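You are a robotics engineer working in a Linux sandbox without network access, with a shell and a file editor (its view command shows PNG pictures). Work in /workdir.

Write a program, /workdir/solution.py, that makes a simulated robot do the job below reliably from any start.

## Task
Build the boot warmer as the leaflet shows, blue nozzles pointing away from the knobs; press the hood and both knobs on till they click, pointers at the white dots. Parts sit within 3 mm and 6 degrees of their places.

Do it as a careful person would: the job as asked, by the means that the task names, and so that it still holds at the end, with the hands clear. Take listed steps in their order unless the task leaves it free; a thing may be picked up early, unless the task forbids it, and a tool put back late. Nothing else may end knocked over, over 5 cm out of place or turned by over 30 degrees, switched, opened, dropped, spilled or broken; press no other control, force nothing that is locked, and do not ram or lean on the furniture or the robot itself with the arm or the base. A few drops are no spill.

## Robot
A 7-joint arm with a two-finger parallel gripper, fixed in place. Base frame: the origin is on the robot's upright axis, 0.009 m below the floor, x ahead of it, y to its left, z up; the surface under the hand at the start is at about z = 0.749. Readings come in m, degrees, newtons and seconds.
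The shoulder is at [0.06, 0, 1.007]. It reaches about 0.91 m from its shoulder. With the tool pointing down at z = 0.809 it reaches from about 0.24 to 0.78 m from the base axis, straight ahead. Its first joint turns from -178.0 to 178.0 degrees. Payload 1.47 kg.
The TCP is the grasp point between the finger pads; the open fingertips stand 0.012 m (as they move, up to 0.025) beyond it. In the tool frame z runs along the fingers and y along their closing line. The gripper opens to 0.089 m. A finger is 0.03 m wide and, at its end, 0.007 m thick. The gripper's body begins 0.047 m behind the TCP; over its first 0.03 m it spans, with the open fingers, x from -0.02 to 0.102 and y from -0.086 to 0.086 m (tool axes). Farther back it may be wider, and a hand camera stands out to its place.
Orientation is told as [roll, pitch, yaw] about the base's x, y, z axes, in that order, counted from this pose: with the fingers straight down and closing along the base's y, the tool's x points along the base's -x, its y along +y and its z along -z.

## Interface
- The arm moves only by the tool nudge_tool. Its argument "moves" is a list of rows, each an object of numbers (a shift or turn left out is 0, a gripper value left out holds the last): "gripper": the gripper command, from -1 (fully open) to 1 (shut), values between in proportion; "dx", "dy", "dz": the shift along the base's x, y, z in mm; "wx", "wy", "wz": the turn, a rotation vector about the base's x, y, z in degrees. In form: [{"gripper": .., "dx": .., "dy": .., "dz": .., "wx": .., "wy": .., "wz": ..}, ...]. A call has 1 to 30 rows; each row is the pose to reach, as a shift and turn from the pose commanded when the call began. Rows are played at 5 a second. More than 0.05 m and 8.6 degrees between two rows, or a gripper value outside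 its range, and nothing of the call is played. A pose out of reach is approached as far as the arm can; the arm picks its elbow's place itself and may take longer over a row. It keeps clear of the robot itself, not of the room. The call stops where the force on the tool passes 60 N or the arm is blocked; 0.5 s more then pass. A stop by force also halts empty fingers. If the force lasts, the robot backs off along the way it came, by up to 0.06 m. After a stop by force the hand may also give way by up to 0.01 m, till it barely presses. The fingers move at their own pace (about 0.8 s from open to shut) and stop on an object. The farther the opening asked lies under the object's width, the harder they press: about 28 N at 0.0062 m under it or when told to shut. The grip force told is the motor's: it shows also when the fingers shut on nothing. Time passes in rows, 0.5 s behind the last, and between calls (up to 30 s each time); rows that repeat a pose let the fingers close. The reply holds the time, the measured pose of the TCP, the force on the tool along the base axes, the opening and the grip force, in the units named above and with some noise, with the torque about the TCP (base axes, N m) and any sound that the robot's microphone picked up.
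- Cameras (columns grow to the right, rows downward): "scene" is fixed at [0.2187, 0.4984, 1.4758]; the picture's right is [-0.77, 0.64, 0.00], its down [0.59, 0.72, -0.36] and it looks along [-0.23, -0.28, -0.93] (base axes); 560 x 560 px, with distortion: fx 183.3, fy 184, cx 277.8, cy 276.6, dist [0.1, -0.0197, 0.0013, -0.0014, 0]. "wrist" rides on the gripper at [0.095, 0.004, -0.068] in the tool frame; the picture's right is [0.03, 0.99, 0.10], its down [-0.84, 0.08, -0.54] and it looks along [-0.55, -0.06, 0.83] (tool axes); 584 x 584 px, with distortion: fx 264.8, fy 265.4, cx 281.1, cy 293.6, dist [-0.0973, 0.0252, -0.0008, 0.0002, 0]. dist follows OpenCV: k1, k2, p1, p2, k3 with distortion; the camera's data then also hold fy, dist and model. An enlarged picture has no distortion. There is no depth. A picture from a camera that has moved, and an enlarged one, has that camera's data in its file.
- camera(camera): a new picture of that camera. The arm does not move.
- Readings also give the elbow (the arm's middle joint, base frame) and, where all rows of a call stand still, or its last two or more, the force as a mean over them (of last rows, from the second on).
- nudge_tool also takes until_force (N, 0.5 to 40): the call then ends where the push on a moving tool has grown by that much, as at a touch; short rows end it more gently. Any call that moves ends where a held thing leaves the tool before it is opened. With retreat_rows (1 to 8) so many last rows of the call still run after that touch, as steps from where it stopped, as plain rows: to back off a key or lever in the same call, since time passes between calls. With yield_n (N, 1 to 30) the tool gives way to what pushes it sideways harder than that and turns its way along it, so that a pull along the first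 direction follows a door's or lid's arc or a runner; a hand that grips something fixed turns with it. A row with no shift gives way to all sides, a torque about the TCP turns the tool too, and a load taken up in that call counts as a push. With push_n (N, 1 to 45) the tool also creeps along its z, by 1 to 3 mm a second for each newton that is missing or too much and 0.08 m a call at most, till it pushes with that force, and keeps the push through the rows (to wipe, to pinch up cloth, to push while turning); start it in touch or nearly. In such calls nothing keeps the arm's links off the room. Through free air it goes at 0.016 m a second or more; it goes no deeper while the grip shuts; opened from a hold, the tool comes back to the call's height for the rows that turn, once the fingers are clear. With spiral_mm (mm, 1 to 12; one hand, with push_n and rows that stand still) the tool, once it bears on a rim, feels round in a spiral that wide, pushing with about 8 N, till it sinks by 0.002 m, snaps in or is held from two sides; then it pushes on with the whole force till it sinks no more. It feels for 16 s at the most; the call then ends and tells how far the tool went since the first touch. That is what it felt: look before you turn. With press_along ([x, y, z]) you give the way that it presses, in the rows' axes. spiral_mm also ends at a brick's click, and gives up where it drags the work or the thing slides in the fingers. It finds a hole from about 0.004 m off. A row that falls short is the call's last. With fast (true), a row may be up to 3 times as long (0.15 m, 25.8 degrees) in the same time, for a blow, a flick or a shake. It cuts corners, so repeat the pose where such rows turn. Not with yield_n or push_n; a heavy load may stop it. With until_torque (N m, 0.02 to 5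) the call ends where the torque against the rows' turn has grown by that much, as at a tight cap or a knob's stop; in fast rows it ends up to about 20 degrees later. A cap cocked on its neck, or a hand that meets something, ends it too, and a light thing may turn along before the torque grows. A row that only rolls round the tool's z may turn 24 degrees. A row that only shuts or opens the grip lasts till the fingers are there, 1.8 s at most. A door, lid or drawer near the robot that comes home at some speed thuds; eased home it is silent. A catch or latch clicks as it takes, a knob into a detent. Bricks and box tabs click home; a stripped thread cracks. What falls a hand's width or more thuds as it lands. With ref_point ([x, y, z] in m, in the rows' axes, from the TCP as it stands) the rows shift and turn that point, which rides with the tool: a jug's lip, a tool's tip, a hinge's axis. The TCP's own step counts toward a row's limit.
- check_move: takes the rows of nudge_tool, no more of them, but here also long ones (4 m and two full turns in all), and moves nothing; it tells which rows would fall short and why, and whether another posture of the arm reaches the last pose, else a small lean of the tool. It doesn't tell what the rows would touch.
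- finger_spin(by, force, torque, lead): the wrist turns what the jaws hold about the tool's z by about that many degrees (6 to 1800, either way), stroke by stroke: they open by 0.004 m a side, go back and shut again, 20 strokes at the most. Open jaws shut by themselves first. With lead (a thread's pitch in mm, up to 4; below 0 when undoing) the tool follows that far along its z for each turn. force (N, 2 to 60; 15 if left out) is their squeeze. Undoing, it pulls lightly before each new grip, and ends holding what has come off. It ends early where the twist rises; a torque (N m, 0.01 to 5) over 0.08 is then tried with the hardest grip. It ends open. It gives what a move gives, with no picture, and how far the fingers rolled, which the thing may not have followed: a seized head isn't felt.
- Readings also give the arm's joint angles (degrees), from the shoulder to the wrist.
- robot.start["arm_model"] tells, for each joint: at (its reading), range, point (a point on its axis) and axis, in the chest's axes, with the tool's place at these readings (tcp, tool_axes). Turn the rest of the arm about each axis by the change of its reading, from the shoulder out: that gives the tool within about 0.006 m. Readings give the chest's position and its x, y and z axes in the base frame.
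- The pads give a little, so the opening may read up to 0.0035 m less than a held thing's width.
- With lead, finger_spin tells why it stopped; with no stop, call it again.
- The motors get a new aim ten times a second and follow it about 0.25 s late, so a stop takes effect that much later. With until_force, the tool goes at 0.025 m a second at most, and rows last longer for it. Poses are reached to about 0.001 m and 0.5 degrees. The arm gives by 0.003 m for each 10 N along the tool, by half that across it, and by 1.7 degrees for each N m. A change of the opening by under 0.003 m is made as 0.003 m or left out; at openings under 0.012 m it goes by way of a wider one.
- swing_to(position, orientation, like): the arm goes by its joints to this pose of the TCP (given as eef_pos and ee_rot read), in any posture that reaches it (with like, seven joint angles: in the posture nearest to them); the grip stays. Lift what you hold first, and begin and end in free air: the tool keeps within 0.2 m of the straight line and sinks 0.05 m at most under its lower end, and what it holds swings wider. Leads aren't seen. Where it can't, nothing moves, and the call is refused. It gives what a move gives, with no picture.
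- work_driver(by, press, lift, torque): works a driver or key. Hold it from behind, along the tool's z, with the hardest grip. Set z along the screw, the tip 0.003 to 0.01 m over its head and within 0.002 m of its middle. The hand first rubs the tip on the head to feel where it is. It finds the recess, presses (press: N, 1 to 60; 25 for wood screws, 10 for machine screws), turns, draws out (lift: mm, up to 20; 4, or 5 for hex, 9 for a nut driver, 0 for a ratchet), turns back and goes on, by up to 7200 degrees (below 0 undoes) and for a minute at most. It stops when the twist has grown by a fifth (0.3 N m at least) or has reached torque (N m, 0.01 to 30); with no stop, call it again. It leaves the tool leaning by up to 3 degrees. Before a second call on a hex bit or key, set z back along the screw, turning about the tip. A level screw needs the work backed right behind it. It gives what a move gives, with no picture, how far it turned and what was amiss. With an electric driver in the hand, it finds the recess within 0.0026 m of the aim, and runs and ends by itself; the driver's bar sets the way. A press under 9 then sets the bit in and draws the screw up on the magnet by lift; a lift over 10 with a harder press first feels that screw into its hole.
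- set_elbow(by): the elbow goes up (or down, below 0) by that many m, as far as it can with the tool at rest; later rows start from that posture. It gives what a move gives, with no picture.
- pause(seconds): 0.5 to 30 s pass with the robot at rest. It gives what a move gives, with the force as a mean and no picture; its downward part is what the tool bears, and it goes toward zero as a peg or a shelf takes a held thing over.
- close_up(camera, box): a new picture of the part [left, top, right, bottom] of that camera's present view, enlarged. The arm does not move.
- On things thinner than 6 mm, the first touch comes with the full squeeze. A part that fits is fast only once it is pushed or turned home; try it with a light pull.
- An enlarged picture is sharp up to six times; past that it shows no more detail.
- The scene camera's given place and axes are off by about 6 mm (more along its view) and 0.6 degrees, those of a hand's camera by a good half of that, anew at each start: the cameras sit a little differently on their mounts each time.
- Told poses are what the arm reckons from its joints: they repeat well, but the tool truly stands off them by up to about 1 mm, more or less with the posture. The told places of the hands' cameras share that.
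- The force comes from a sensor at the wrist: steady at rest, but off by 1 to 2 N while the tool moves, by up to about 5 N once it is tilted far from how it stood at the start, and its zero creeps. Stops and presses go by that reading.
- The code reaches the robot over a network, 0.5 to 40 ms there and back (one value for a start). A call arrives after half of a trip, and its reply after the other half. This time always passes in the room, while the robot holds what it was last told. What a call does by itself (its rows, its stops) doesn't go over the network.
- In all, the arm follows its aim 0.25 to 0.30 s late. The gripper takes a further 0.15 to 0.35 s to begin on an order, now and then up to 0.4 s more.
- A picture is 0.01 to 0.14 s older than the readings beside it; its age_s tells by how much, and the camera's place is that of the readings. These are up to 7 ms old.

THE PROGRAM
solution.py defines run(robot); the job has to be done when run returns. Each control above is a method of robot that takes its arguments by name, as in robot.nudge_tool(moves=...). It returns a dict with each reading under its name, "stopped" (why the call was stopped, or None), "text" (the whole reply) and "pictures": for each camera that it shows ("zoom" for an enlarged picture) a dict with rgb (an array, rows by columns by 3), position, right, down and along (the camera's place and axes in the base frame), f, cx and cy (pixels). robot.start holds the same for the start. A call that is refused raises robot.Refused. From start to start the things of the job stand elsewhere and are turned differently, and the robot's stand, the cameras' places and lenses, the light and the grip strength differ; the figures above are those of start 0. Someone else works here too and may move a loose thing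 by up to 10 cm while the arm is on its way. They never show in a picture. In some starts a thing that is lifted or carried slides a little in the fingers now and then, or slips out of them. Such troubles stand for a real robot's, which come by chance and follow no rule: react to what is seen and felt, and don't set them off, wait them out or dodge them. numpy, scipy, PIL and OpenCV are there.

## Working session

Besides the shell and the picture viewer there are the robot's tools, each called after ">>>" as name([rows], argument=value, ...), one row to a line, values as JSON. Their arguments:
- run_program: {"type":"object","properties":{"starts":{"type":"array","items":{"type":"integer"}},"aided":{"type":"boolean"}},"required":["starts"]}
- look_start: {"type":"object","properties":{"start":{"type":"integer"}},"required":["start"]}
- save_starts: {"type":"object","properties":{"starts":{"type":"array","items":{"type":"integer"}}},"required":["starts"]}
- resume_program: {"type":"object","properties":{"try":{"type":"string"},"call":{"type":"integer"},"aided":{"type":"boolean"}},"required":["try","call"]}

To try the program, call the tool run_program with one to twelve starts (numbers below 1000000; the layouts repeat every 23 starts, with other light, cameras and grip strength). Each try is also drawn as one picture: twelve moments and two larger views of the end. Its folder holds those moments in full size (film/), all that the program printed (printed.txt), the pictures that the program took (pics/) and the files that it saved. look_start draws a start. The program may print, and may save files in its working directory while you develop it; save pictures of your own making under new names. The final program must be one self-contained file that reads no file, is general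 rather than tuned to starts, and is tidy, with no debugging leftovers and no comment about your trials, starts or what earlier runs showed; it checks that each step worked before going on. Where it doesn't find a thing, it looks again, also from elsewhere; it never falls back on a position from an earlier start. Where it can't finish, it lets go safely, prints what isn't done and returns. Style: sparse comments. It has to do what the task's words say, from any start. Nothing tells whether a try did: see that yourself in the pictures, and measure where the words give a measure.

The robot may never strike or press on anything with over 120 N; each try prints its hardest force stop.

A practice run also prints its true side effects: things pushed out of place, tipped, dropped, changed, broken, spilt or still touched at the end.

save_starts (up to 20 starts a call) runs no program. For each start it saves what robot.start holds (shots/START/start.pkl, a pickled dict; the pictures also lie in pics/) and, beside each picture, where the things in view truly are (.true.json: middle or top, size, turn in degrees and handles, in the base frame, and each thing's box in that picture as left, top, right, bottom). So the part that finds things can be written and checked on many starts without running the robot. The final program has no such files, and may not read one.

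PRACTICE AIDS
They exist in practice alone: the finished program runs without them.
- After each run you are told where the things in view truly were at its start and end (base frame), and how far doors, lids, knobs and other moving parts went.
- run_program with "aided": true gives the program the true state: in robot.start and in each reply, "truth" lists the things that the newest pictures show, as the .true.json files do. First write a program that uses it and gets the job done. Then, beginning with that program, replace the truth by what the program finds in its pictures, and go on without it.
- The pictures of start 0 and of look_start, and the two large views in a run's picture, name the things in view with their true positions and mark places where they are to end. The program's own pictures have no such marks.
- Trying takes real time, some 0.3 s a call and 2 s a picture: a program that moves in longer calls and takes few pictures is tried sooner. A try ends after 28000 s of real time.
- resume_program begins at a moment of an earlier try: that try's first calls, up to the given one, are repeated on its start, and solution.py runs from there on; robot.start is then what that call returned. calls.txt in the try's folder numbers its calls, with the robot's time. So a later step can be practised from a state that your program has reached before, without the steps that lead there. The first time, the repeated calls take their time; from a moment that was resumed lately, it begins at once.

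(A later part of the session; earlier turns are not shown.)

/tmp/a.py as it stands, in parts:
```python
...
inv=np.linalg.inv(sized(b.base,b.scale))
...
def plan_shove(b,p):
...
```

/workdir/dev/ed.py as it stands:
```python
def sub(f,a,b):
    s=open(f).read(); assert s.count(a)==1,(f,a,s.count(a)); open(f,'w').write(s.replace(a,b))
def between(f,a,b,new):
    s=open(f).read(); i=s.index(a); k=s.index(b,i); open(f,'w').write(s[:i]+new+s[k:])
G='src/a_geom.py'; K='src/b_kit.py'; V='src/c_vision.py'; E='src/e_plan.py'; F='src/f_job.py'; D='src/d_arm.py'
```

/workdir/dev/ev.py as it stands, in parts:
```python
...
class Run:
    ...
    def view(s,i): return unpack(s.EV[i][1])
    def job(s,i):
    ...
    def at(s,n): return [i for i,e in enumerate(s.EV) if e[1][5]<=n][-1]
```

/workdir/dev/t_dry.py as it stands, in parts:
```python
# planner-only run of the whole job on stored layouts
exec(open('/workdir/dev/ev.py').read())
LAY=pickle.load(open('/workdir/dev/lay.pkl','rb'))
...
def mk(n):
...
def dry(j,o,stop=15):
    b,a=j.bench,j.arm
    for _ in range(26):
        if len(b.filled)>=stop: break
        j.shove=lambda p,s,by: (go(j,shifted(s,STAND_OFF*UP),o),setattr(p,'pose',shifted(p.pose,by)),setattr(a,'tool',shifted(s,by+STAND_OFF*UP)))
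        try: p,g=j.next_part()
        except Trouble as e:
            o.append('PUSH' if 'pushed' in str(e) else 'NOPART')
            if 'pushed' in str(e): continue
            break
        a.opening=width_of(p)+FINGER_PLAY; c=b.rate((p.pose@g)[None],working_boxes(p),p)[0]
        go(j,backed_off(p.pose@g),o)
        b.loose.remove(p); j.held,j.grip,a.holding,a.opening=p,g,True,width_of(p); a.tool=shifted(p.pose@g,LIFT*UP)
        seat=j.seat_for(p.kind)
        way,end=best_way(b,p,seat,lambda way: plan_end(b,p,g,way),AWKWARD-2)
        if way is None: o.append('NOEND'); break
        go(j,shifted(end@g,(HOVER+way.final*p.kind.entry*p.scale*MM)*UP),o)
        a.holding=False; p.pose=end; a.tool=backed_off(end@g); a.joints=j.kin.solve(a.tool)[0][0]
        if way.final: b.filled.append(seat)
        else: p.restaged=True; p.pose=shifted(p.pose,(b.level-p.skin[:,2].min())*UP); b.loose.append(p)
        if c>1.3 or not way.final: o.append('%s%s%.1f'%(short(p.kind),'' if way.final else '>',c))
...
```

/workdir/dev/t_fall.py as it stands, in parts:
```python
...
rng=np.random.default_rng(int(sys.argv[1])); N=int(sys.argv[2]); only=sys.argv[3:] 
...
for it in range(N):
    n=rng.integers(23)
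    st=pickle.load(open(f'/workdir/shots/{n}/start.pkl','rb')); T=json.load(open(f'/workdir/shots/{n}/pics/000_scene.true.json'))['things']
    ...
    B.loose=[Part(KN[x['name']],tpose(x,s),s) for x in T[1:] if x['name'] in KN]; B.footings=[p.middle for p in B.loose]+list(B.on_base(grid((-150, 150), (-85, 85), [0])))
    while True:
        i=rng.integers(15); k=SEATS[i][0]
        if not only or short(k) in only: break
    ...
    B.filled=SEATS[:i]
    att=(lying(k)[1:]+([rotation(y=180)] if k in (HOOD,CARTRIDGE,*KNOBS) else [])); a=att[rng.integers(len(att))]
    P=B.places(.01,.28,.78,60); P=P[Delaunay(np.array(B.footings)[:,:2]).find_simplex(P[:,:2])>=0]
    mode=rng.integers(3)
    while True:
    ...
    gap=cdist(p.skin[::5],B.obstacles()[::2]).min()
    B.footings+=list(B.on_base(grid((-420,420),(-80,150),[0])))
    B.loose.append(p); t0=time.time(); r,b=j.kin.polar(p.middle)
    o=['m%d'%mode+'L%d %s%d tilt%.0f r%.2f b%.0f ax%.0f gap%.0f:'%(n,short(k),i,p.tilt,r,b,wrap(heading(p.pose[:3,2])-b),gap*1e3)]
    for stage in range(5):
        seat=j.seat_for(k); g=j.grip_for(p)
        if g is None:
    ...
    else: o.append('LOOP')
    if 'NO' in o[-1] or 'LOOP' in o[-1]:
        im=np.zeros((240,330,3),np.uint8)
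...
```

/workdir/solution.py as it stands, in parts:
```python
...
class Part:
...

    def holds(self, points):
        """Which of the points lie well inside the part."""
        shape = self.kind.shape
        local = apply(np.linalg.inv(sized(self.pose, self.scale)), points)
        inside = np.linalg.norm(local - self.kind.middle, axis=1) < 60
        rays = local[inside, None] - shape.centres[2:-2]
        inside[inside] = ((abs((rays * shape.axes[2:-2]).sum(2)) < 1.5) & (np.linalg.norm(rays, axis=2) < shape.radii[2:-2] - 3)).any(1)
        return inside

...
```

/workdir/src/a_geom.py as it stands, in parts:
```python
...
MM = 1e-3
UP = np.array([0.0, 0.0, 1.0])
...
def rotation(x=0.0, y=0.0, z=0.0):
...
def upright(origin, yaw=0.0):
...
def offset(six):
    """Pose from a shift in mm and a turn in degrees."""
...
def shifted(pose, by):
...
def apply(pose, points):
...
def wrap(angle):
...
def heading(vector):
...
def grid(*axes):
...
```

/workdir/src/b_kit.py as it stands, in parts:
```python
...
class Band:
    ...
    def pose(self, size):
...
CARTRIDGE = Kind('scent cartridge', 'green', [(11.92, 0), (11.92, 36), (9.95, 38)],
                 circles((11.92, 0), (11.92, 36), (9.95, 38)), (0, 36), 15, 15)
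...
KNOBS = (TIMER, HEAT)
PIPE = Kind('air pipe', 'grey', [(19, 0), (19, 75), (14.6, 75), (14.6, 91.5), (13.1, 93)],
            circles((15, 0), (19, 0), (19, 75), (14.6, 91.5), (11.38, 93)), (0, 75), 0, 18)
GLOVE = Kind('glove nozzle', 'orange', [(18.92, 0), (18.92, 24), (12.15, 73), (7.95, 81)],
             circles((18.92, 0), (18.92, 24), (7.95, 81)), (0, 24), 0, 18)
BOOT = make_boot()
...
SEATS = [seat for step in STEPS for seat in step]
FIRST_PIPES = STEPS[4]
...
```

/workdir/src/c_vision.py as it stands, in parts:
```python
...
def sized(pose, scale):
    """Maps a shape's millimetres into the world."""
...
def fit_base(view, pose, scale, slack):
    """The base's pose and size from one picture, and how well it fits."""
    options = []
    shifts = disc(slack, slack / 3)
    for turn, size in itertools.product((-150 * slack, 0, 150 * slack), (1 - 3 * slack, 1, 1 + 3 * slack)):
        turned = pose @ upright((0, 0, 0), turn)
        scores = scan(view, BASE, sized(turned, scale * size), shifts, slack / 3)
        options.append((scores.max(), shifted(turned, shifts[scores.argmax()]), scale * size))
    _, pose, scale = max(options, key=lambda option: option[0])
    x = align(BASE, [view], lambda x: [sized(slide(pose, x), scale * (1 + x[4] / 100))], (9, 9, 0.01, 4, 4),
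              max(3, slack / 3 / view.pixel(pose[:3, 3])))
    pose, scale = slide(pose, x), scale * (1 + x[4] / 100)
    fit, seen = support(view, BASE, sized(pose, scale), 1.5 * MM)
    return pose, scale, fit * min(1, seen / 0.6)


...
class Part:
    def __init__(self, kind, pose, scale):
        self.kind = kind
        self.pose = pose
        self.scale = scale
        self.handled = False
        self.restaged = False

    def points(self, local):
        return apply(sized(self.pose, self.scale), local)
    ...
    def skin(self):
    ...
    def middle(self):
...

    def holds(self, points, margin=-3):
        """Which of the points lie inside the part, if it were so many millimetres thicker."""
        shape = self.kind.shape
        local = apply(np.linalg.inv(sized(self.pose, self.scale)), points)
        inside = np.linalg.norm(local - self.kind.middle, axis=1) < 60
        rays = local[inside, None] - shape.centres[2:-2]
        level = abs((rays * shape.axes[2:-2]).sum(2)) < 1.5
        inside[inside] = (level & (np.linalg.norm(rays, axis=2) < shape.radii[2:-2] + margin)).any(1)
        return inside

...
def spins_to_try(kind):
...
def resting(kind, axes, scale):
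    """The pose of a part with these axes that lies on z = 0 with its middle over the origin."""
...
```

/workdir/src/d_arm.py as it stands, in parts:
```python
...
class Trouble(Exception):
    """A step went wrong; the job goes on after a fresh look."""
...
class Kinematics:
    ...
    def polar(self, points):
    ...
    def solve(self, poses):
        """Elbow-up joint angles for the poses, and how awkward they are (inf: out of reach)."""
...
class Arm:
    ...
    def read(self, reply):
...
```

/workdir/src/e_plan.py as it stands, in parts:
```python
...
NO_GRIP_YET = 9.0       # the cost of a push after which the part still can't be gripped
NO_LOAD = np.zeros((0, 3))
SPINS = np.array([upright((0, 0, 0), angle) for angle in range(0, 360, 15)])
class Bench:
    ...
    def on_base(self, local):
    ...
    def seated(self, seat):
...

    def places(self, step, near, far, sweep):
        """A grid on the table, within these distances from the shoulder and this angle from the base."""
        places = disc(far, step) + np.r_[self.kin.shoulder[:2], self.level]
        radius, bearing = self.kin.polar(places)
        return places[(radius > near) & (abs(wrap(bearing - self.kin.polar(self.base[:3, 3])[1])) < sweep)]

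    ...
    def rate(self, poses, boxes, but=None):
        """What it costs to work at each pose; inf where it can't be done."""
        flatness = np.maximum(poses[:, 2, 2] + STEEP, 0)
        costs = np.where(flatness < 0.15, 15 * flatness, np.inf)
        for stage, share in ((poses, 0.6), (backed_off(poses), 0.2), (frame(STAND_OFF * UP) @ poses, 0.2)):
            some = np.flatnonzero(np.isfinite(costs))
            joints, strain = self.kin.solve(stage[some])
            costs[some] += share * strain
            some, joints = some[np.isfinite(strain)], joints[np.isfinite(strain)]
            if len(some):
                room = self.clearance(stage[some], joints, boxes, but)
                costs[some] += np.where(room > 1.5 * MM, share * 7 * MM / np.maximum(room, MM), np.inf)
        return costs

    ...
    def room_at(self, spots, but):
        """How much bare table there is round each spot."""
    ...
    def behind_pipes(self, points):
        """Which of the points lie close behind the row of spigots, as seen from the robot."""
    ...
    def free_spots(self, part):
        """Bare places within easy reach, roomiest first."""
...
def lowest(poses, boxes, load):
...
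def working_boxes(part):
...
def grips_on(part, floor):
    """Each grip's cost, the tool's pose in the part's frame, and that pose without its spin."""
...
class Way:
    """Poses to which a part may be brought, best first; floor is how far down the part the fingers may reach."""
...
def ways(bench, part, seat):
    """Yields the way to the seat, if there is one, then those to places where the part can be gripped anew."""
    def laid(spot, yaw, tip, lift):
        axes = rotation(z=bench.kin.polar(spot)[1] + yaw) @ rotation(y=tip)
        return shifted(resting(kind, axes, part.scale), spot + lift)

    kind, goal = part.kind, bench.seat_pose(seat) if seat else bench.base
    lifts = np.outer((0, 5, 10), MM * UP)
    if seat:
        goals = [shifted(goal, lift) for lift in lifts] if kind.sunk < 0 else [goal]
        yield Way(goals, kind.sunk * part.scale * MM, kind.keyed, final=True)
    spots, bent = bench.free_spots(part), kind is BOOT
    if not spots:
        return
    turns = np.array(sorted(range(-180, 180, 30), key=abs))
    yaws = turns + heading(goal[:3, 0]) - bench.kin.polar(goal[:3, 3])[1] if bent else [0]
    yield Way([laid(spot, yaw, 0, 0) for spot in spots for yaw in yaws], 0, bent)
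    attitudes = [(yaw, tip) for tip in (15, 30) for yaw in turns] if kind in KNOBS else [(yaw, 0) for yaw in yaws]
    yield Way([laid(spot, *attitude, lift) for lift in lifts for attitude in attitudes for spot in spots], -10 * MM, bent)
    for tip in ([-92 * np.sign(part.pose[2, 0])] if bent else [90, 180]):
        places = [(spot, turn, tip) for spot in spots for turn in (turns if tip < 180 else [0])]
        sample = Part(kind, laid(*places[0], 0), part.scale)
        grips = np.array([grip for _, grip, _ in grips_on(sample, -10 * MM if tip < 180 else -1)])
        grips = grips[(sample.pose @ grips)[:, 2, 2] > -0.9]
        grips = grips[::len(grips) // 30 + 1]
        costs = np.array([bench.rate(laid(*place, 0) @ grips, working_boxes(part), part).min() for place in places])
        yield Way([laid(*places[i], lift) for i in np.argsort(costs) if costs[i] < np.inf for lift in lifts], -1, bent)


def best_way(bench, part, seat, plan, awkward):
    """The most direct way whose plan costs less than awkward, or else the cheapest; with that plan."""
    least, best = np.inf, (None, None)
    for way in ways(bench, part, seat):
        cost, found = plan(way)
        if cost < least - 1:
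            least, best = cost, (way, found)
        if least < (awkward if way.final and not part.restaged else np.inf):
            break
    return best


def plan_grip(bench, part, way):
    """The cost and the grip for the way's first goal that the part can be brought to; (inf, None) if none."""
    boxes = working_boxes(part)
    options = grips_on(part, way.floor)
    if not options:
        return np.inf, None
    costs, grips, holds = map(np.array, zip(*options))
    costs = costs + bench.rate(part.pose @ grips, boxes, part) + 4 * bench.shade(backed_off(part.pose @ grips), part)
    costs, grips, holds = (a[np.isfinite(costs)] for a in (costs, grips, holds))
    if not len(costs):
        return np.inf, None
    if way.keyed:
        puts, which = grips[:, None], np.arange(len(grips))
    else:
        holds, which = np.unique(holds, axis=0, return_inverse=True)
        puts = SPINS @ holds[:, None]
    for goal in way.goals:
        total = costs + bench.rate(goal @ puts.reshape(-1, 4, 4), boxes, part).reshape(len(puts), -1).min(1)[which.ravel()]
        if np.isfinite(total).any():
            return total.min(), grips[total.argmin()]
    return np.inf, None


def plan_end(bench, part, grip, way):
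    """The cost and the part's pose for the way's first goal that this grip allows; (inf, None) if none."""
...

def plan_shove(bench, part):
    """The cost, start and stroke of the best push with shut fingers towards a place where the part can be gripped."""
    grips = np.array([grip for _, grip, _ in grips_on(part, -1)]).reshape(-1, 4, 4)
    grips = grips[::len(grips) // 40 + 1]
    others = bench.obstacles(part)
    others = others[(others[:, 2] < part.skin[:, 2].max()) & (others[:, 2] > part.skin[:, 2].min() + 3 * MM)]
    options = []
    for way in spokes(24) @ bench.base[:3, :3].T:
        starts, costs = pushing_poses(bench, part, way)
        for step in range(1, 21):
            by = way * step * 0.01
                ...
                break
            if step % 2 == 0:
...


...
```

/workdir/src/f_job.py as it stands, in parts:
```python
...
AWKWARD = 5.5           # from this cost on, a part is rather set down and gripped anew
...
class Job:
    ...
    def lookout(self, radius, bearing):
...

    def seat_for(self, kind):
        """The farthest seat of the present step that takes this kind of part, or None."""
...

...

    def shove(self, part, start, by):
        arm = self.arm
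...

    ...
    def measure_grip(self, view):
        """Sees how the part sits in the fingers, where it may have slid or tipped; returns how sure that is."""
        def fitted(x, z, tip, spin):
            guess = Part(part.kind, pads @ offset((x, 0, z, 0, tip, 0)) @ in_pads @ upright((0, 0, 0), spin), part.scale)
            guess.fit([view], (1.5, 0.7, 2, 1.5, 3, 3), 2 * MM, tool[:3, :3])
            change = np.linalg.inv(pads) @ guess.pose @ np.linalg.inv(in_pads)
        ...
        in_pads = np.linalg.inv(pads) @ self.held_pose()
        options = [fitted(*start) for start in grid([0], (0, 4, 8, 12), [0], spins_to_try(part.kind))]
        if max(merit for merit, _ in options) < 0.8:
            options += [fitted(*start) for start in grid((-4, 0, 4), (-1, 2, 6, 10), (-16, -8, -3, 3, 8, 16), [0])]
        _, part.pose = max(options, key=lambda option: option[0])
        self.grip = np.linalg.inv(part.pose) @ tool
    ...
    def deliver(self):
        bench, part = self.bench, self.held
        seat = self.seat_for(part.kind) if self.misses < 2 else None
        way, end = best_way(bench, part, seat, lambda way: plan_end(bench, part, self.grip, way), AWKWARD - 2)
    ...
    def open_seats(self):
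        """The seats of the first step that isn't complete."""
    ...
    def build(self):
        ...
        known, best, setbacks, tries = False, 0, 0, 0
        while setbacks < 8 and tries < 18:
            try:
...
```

```bash
cd /workdir; grep -n "seat_for" src/*.py dev/*.py | cut -c1-110; cat > /tmp/e.py <<'EOF'
exec(open('dev/ed.py').read())
sub(V,'''    def holds(self, points, margin=-3):
        """Which of the points lie inside the part, if it were so many millimetres thicker."""''','''    def holds(self, points):
        """Which of the points lie well inside the part."""''')
sub(V,"shape.radii[2:-2] + margin)","shape.radii[2:-2] - 3)")
sub(V,"        self.restaged = False\n","        self.restaged = False\n        self.trapped = False\n")
sub(E,'''    def places(self, step''','''    def litter(self):
        """The parts that have to be cleared away before the building goes on."""
        inverse = np.linalg.inv(sized(self.base, self.scale))
        return [part for part in self.loose if part.trapped or (abs(apply(inverse, part.skin)[:, :2]) < (135, 72)).all(1).any()]

    def column_tops(self):
        """The uppermost filled seat over each spigot."""
        return list({seat[1][0]: seat for seat in SEATS if seat in self.filled and seat[1][1] > 0}.values())

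    def places(self, step''')
between(F,"    def seat_for(self, kind):","    def shove(self",'''    def seat_for(self, part):
        """The farthest seat of the present step that can take this part now, or None."""
        tidy = all(other is part for other in self.bench.litter())
        seats = [seat for seat in self.open_seats() if tidy and seat[0] is part.kind]
        return max(seats, key=lambda seat: self.kin.polar(self.bench.on_base(seat[1]))[0], default=None)

    def grip_for(self, part):
        """A grip that takes the part to its seat, or else to a place where it can be gripped anew."""
        return best_way(self.bench, part, self.seat_for(part), lambda way: plan_grip(self.bench, part, way), AWKWARD)[1]

    def first_with_grip(self, parts):
        return next(((part, grip) for part, grip in zip(parts, map(self.grip_for, parts)) if grip is not None), None)

    def due_parts(self):
        """The parts to be dealt with now: fallen ones first, then those that are hardest to reach."""
        parts = self.bench.litter() or [part for part in self.bench.loose if self.seat_for(part)]
        return sorted(parts, key=lambda part: -(part.tilt // 20) - 20 * part.pose[2, 3] - self.kin.polar(part.middle)[0])

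    def hemmed_parts(self):
        """The nozzles that are better moved now, before the pipes bar the way to them."""
        nozzles = [part for part in self.bench.loose if part.kind in (GLOVE, BOOT) and self.open_seats() == FIRST_PIPES]
        return [part for part in nozzles if self.bench.behind_pipes(part.middle[None])[0]]

    def next_part(self):
        """A part to take and its grip: one that is due, or else one that is in the way of such a part."""
        found = self.first_with_grip(self.hemmed_parts() + self.due_parts())
        for part in self.due_parts():
            if found:
                break
            cost, start, by = plan_shove(self.bench, part)
            if cost > NO_GRIP_YET:
                part.trapped = True
                found = self.neighbour_of(part)
            if start is not None and not found:
                self.shove(part, start, by)
                raise Trouble(f'the {part.kind.name} had to be pushed into the open')
        if not found:
            raise Trouble(f'found no {self.open_seats()[0][0].name} that can be taken')
        return found

    def neighbour_of(self, part):
        """The nearest part that can be moved out of this one's way, even off its seat, and its grip; or None."""
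        def apart(other):
            return np.linalg.norm((other.middle - part.middle)[:2])

        bench = self.bench
        seats = {bench.seated(seat): seat for seat in bench.column_tops()}
        near = [other for other in bench.loose + list(seats) if 0 < apart(other) < 0.17 and not other.restaged]
        for other in sorted(near, key=apart):
            before = bench.loose, bench.filled
            if other in seats:
                bench.loose, bench.filled = bench.loose + [other], [seat for seat in bench.filled if seat != seats[other]]
            found = self.first_with_grip([other])
            if found:
                return found
            bench.loose, bench.filled = before
        return None

''')
sub(F,"self.seat_for(part.kind) if self.misses","self.seat_for(part) if self.misses")
sub(F,"tries < 18","tries < 26")
EOF
python /tmp/e.py; sed -i 's/seat_for(p.kind)/seat_for(p)/; s/seat_for(k)/seat_for(p)/' dev/t_dry.py dev/t_fall.py; timeout 500 python -u /tmp/a.py
```

```text
src/f_job.py:256:    def seat_for(self, kind):
src/f_job.py:263:        return best_way(self.bench, part, self.seat_for(part.kind), lambda way: plan_grip(sel
src/f_job.py:269:                 or [part for part in bench.loose if self.seat_for(part.kind)])
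src/f_job.py:406:        seat = self.seat_for(part.kind) if self.misses < 2 else None
dev/t_dry.py:29:        seat=j.seat_for(p.kind)
dev/t_fall.py:42:        seat=j.seat_for(k); g=j.grip_for(p)
[[-93.14  27.13  74.26]
 [ -7.54  -9.23  74.22]] [(105, 42, 56.0), (35, 42, 56.0), (-35, 42, 56.0), (35, 42, 131.0), (-35, 42, 131.0), (105, 42, 131.0)]
92 [-3.57 -0.02 -0.02  1.12  2.03]
shove [-50.34   8.95  74.24] 11.488666948099635 [ 0.03 -0.02  0.  ]
['gl>1.0', 'pi>2.2', 'bo1.4'] 51.07769966125488 [0.71 0.14 0.86] 15
```

```bash
cd /workdir; cat > /tmp/e.py <<'EOF'
exec(open('dev/ed.py').read())
sub(F,'''        def fitted(x, z, tip, spin):
            guess = Part(part.kind, pads @ offset((x, 0, z, 0, tip, 0)) @ in_pads @ upright((0, 0, 0), spin), part.scale)
''','''        def fitted(x, z, tip, spin, sunk):
            guess = Part(part.kind, pads @ offset((x, 0, z, 0, tip, 0)) @ in_pads @ upright(-sunk * MM * UP, spin), part.scale)
''')
between(F,"        options = [fitted(*start) for start in grid([0], (0, 4, 8, 12)","        _, part.pose = max(options",'''        options = []
        for starts in (grid([0], (0, 4, 8, 12), [0], spins_to_try(part.kind), [0]),
                       grid((-4, 0, 4), (-1, 2, 6, 10), (-16, -8, -3, 3, 8, 16), [0], [0]),
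                       grid([0], [0], (-7, 0, 7), [0], np.arange(12, 0.7 * part.kind.height, 4))):
            if all(merit < 0.8 for merit, _ in options):
                options += [fitted(*start) for start in starts]
''')
s=open('dev/t_fall.py').read()
s=s.replace("exec(open('/workdir/dev/ev.py').read())","exec(open('/workdir/dev/t_dry.py').read())\nfrom scipy.spatial import Delaunay")
a=s.index("    for stage in range(5):"); b=s.index("    if 'NO' in o[-1]")
s=s[:a]+"    p0=p.pose; dry(j,o,i+1)\n    if len(B.filled)<=i: o.append('LOOP')\n"+s[b:]
a=s.index("    n=rng.integers(23)"); b=s.index("    while True:\n        i=")
s=s[:a]+"    n=rng.choice(list(LAY)); j=mk(n); B=j.bench; s=B.scale; j.arm.tool=j.lookout(.4,j.kin.polar(B.base[:3,3])[1]); j.arm.joints=j.kin.solve(j.arm.tool)[0][0]\n"+s[b:]
s=s.replace("    B.footings+=list(B.on_base(grid((-420,420),(-80,150),[0])))\n","").replace("mode=rng.integers(3)","mode=rng.choice([0,1,2,2])")
open('dev/t_fall.py','w').write(s)
sub('dev/t_dry.py',"if len(b.filled)>=stop: break","if len(b.filled)>=stop or o.count('PUSH')>3: break")
EOF
python /tmp/e.py; cat > /tmp/a.py <<'EOF'
exec(open('/workdir/dev/ev.py').read())
R=Run('029_start110')
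for n in (327,532):
    i=R.at(n); v=R.view(i); j=R.job(i); t=time.time(); print(j.measure_grip(v),j.held.middle*1e3,j.held.tilt,time.time()-t)
EOF
export OMP_NUM_THREADS=1 OPENBLAS_NUM_THREADS=1; python /tmp/a.py
(timeout 560 python dev/t_fall.py 1 60 > /tmp/d1.txt 2>&1 & timeout 560 python dev/t_fall.py 2 60 > /tmp/d2.txt 2>&1; wait); cat /tmp/d1.txt /tmp/d2.txt | wc -l;  cat /tmp/d1.txt /tmp/d2.txt | grep -E "NO|LOOP|wind|Error|PUSH|> *[0-9.]+ .*>.*>"
```

```text
0.8619783240870699 [705.37 141.88 878.58] 0.5315238939420907 1.9690210819244385
0.40870696664775596 [705.66 142.44 942.53] 1.0694135934307334 2.112823247909546
42
m1L89 sc2 tilt90 r0.54 b44 ax-41 gap2: PUSH sc>1.5 sc1.4 21s
m2L87 sc2 tilt180 r0.62 b14 ax62 gap4: PUSH sc>0.8 sc>0.8 sc>0.8 sc>0.8 sc>0.8 sc>0.8 sc>0.8 sc>0.8 sc>0.8 sc>0.8 sc>0.8 sc>0.8 sc>0.8 sc>0.8 sc>0.8 sc>0.8 sc>0.8 sc>0.8 sc>0.8 sc>0.8 sc>0.8 sc>0.8 sc>0.8 sc>0.8 sc>0.8 LOOP 100s
m1L90 pi6 tilt180 r0.67 b65 ax-89 gap3: pi>0.8 pi>0.2 pi>0.2 pi>0.2 pi>0.2 pi>0.2 pi>0.2 pi>0.2 pi>0.2 pi>0.2 pi>0.2 pi>0.2 pi>0.2 pi>0.2 pi>0.2 pi>0.2 pi>0.2 pi>0.2 pi>0.2 pi>0.2 pi>0.2 pi>0.2 pi>0.2 pi>0.2 pi>0.2 pi>0.2 LOOP 347s
m1L98 sc2 tilt180 r0.51 b42 ax82 gap3: PUSH sc>0.9 sc>1.1 24s
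m0L90 gl10 tilt96 r0.67 b58 ax-92 gap2: gl>1.0 pi>0.3 pi>0.3 PUSH gl>0.7 gl>1.8 gl>0.5 gl>0.5 gl>0.5 gl>0.5 gl>0.5 gl>0.5 gl>0.5 gl>0.5 gl>0.5 gl>0.5 gl>0.5 gl>0.5 gl>0.5 gl>0.5 gl>0.5 gl>0.5 gl>0.5 gl>0.5 gl>0.5 gl>0.5 LOOP 127s
m2L63 gl9 tilt96 r0.56 b52 ax-83 gap2: PUSH 28s
m2L70 he4 tilt90 r0.61 b37 ax-50 gap2: PUSH he>0.5 21s
m2L65 sc2 tilt180 r0.65 b34 ax0 gap2: sc>0.9 sc>0.9 sc>0.9 sc>0.9 sc>0.9 sc>0.9 sc>0.9 sc>0.9 sc>0.9 sc>0.9 sc>0.9 sc>0.9 sc>0.9 sc>0.9 sc>0.9 sc>0.9 sc>0.9 sc>0.9 sc>0.9 sc>0.9 sc>0.9 sc>0.9 sc>0.9 sc>0.9 sc>0.9 sc>0.9 LOOP 94s
m2L91 gl10 tilt96 r0.56 b39 ax-90 gap2: PUSH 24s
m0L91 pi12 tilt90 r0.75 b40 ax109 gap2: pi>0.4 PUSH gl>1.1 pi>1.6 51s
m1L67 gl10 tilt96 r0.44 b42 ax22 gap4: PUSH gl>0.5 24s
m0L77 sc2 tilt90 r0.57 b70 ax-28 gap3: pi>0.2 PUSH sc>1.1 38s
m2L83 pi6 tilt90 r0.65 b-51 ax10 gap2: PUSH pi>1.6 29s
```

```bash
cd /workdir; sed -i 's/grid(\[0\], \[0\], (-7, 0, 7), \[0\]/grid([0], [0], range(-14, 15, 7), [0]/' src/f_job.py; cat > /tmp/a.py <<'EOF'
exec(open('/workdir/dev/t_dry.py').read())
for n,k,i,tip in ((65,CARTRIDGE,2,180),(87,CARTRIDGE,2,180),(90,PIPE,6,180),(90,GLOVE,10,96)):
    j=mk(n); B=j.bench
    for seat in SEATS[:i+1]:
        c=[p for p in B.loose if p.kind is seat[0]]; q=max(c,key=lambda p:j.kin.polar(p.middle)[0]); B.loose.remove(q)
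    B.filled=SEATS[:i]
    p=q; sp=B.free_spots(p); p.pose=shifted(resting(k,rotation(y=tip),B.scale),sp[0]); B.loose.append(p)
    print(n,k.name,[(np.round(j.kin.polar(x),2).tolist(),B.room_at(x[None],p).round(3)[0]) for x in sp])
    for stage in range(3):
        print('  tilt %.0f ax %.0f'%(p.tilt,wrap(heading(p.pose[:3,2])-j.kin.polar(p.middle)[1])),np.round(j.kin.polar(p.middle),2),np.array([plan_grip(B,p,w)[0] for w in ways(B,p,j.seat_for(p))]))
        g=j.grip_for(p); way,end=best_way(B,p,j.seat_for(p),lambda way: plan_end(B,p,g,way),AWKWARD-2); p.pose=end; p.restaged=True
        if way.final: break
        p.pose=shifted(p.pose,(B.level-p.skin[:,2].min())*UP)
EOF
python /tmp/a.py
```

```text
65 scent cartridge [([0.5, 59.62], np.float64(0.057)), ([0.63, 12.38], np.float64(0.083)), ([0.57, 83.99], np.float64(0.12)), ([0.69, 65.66], np.float64(0.068))]
  tilt 180 ax -60 [ 0.5  59.62] [  inf   inf   inf 11.18  3.39]
  tilt 90 ax -60 [ 0.57 83.99] [ inf  inf  inf 4.63 6.98]
  tilt 90 ax 90 [ 0.63 12.38] [ inf  inf  inf 4.63  inf]
87 scent cartridge [([0.68, -19.23], np.float64(0.096)), ([0.58, -21.25], np.float64(0.065)), ([0.39, 4.4], np.float64(0.13)), ([0.43, 18.43], np.float64(0.106))]
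  tilt 180 ax 19 [  0.68 -19.23] [ inf  inf  inf 5.03 3.2 ]
  tilt 90 ax 90 [ 0.43 18.43] [ inf  inf  inf 4.58 5.66]
  tilt 90 ax 90 [ 0.43 18.43] [ inf  inf  inf 4.58 5.66]
90 air pipe [([0.64, 73.69], np.float64(0.084)), ([0.7, 30.96], np.float64(0.094)), ([0.54, 72.07], np.float64(0.051)), ([0.6, 28.5], np.float64(0.051))]
  tilt 180 ax -74 [ 0.64 73.69] [inf inf inf inf 2.8]
  tilt 180 ax 0 [ 0.64 73.69] [inf inf inf inf 2.8]
  tilt 180 ax 0 [ 0.64 73.69] [inf inf inf inf 2.8]
90 glove nozzle [([0.63, 77.62], np.float64(0.124)), ([0.49, 19.54], np.float64(0.126)), ([0.52, 76.76], np.float64(0.088)), ([0.57, 26.57], np.float64(0.056))]
  tilt 96 ax -78 [ 0.63 77.62] [5.03  inf  inf 3.47 3.96]
```

```bash
cd /workdir; cat > /tmp/e.py <<'EOF'
exec(open('dev/ed.py').read())
between(E,"    lifts = np.outer((0, 5, 10), MM * UP)","def best_way",'''    lifts, standing = np.outer((0, 5, 10), MM * UP), []
    if seat:
        goals = [shifted(goal, lift) for lift in lifts] if kind.sunk < 0 else [goal]
        standing.append(Way(goals, kind.sunk * part.scale * MM, kind.keyed, final=True))
        yield standing[0]
    spots, bent = bench.free_spots(part), kind is BOOT
    if not spots:
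        return
    turns = np.array(sorted(range(-180, 180, 30), key=abs))
    yaws = turns + heading(goal[:3, 0]) - bench.kin.polar(goal[:3, 3])[1] if bent else [0]
    attitudes = [(yaw, tip) for tip in (15, 30) for yaw in turns] if kind in KNOBS else [(yaw, 0) for yaw in yaws]
    standing += [Way([laid(spot, yaw, 0, 0) for spot in spots for yaw in yaws], 0, bent),
                 Way([laid(spot, *attitude, lift) for lift in lifts for attitude in attitudes for spot in spots], -10 * MM, bent)]
    yield from standing[-2:]
    for tip in ([-92 * np.sign(part.pose[2, 0])] if bent else [90, 180]):
        places = [(spot, turn, tip) for spot in spots for turn in (turns if tip < 180 else [0])]
        grips, onward = next_grips(bench, part, laid(*places[0], 0), standing if tip < 180 else [])
        costs = np.array([(bench.rate(laid(*place, 0) @ grips, working_boxes(part), part) + onward).min() for place in places])
        yield Way([laid(*places[i], lift) for i in np.argsort(costs) if costs[i] < np.inf for lift in lifts], -1, bent)


def next_grips(bench, part, pose, standing):
    """Some leaning grips on the part as it would lie at this pose, and what it costs to stand it up with each."""
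    def onward(grip):
        return next((cost for way in standing for cost in plan_end(bench, part, grip, way)[:1] if cost < np.inf), NO_GRIP_YET)

    grips = np.array([grip for _, grip, _ in grips_on(Part(part.kind, pose, part.scale), -10 * MM if standing else -1)])
    grips = grips[(pose @ grips)[:, 2, 2] > -0.9]
    grips = grips[np.argsort(abs((pose @ grips)[:, 2, 1]), kind='stable')[:24]]
    return grips, np.array([onward(grip) for grip in grips])


''')
between(E,"    for goal in way.goals:\n        ends = goal @","def plan_shove",'''    spins = SPINS[:1] if way.keyed else SPINS
    for first in range(0, len(way.goals), 48 // len(spins)):
        ends = np.array(way.goals[first:first + 48 // len(spins)])[:, None] @ spins
        rates = bench.rate(ends.reshape(-1, 4, 4) @ grip, working_boxes(part), part).reshape(len(ends), -1)
        for poses, costs in zip(ends, rates):
            if np.isfinite(costs).any():
                return costs.min(), poses[costs.argmin()]
    return np.inf, None


''')
sub(E,"""        costs = np.where(flatness < 0.15, 15 * flatness, np.inf)
""","""        costs = np.where((flatness < 0.15) & (lowest(poses, boxes, NO_LOAD) > self.level), 15 * flatness, np.inf)
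""")
sub(F,'''        """The parts to be dealt with now: fallen ones first, then those that are hardest to reach."""
        parts = self.bench.litter() or [part for part in self.bench.loose if self.seat_for(part)]
        return sorted(parts, key=lambda part: -(part.tilt // 20) - 20 * part.pose[2, 3] - self.kin.polar(part.middle)[0])
''','''        """The parts to be dealt with now, those first that are hardest to get at."""
        def urgency(part):
            return part.tilt // 20 * (-1 if part.restaged else 1) + 20 * part.pose[2, 3] + self.kin.polar(part.middle)[0]

        parts = self.bench.litter() or [part for part in self.bench.loose if self.seat_for(part)]
        return sorted(parts, key=urgency, reverse=True)
''')
EOF
python /tmp/e.py; time python /tmp/a.py
```

```text
65 scent cartridge [([0.5, 59.62], np.float64(0.057)), ([0.63, 12.38], np.float64(0.083)), ([0.57, 83.99], np.float64(0.12)), ([0.69, 65.66], np.float64(0.068))]
  tilt 180 ax -60 [ 0.5  59.62] [  inf   inf   inf 11.18  3.39]
  tilt 90 ax -60 [ 0.57 83.99] [ inf  inf  inf 4.63 6.98]
  tilt 90 ax -180 [ 0.57 83.99] [5.6  4.45 4.45 4.63  inf]
87 scent cartridge [([0.68, -19.23], np.float64(0.096)), ([0.58, -21.25], np.float64(0.065)), ([0.39, 4.4], np.float64(0.13)), ([0.43, 18.43], np.float64(0.106))]
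  tilt 180 ax 19 [  0.68 -19.23] [ inf  inf  inf 5.86 3.2 ]
  tilt 90 ax -60 [0.39 4.4 ] [7.43 5.61 5.19 4.58 6.79]
90 air pipe [([0.64, 73.69], np.float64(0.084)), ([0.7, 30.96], np.float64(0.094)), ([0.54, 72.07], np.float64(0.051)), ([0.6, 28.5], np.float64(0.051))]
  tilt 180 ax -74 [ 0.64 73.69] [ inf  inf  inf  inf 2.81]
  tilt 180 ax 0 [ 0.7  30.96] [ inf  inf  inf 5.46 2.8 ]
  tilt 90 ax 60 [ 0.49 27.35] [ inf  inf  inf 6.14 4.5 ]
90 glove nozzle [([0.63, 77.62], np.float64(0.124)), ([0.49, 19.54], np.float64(0.126)), ([0.52, 76.76], np.float64(0.088)), ([0.57, 26.57], np.float64(0.056))]
  tilt 96 ax -78 [ 0.63 77.62] [5.03  inf  inf 3.47 4.04]
real	1m26.476s
user	1m21.833s
sys	0m3.601s
```

```bash
cd /workdir; sed -i 's/att=(lying(k)\[1:\]+/att=(lying(k)[1:4 if k is BOOT else 2]*2+/' dev/t_fall.py; sed -i "s/or o.count('PUSH')>3: break/or o.count('PUSH')>3 or (stop<15 and len(o)>10): break/" dev/t_dry.py; export OMP_NUM_THREADS=1 OPENBLAS_NUM_THREADS=1
(timeout 1500 python dev/t_fall.py 1 200 > /tmp/d1.txt 2>&1 & timeout 1500 python dev/t_fall.py 2 200 > /tmp/d2.txt 2>&1; wait); cat /tmp/d1.txt /tmp/d2.txt | wc -l;  cat /tmp/d1.txt /tmp/d2.txt | grep -E "NO|LOOP|wind|Error|>.*>.*>"
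```

```text
Still running in the background as job /tmp/bash_jobs.1000/56c8bcaf2f8d (pid 9166).
```

```bash
cat /tmp/bash_jobs.1000/56c8bcaf2f8d/stdout | cut -c1-150
```

```text
139
m2L89 pi12 tilt90 r0.43 b-2 ax125 gap2: gl>1.1 pi>0.6 gl>1.1 pi>0.4 pi>0.3 pi>0.3 pi>0.3 NOPART LOOP 249s
m0L71 sc2 tilt180 r0.53 b51 ax-174 gap3: sc>3.6 sc>1.0 sc>1.1 16s
m2L81 pi11 tilt90 r0.57 b35 ax109 gap2: gl>1.1 pi>0.8 pi>1.6 pi1.6 90s
m2L59 pi12 tilt90 r0.51 b45 ax84 gap2: gl>1.1 pi>0.8 pi>1.9 91s
m2L102 bo13 tilt61 r0.56 b49 ax63 gap3: PUSH gl>1.1 pi>1.4 gl>1.1 bo>1.7 bo>0.5 bo>0.5 bo>0.5 bo>0.5 bo>0.5 LOOP 183s
m0L86 bo14 tilt92 r0.74 b48 ax82 gap2: pi>0.3 pi>0.4 gl>1.0 PUSH bo>2.3 bo>0.6 bo>0.6 bo>0.6 bo>0.6 bo>0.6 bo>0.6 bo>0.6 bo>0.6 bo>0.6 bo>0.6 bo>0.6 b
m0L86 pi12 tilt90 r0.72 b66 ax-38 gap7: pi>0.3 pi>0.4 pi>0.8 60s
m0L49 bo14 tilt92 r0.72 b69 ax-141 gap5: bo>1.0 pi>0.3 pi>0.5 gl>1.0 pi>0.4 gl>1.0 PUSH bo>3.2 bo>4.7 bo>0.5 bo>0.5 bo>0.5 bo>0.5 bo>0.5 bo>0.5 bo>0.5
m2L94 sc2 tilt180 r0.48 b15 ax111 gap1: sc>0.7 sc>1.0 sc>1.0 sc>1.0 sc>1.0 sc>1.0 sc>1.0 sc>1.0 sc>1.0 sc>1.0 LOOP 65s
m0L61 fi0 tilt90 r0.41 b22 ax94 gap5: pi>0.2 NOPART LOOP 30s
m2L79 bo14 tilt92 r0.54 b46 ax2 gap2: gl>1.9 gl>1.1 pi>0.4 pi>0.7 bo>1.1 pi>0.3 pi>0.3 pi>0.3 pi>0.3 NOPART LOOP 336s
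m2L61 fi0 tilt90 r0.44 b40 ax75 gap2: fi>0.7 pi>0.2 NOPART LOOP 31s
```

```bash
cd /workdir && ls && wc -l src/*.py && cat dev/build.sh
```

```text
dev
pics
runs
shots
solution.py
src
start0
v
    88 src/a_geom.py
   205 src/b_kit.py
   460 src/c_vision.py
   262 src/d_arm.py
   431 src/e_plan.py
   646 src/f_job.py
  2092 total
#!/bin/bash
# usage: build.sh [extra dev files]
cd /workdir; cat src/[a-z]_*.py "$@" > solution.py; python3 -c "import solution"
```

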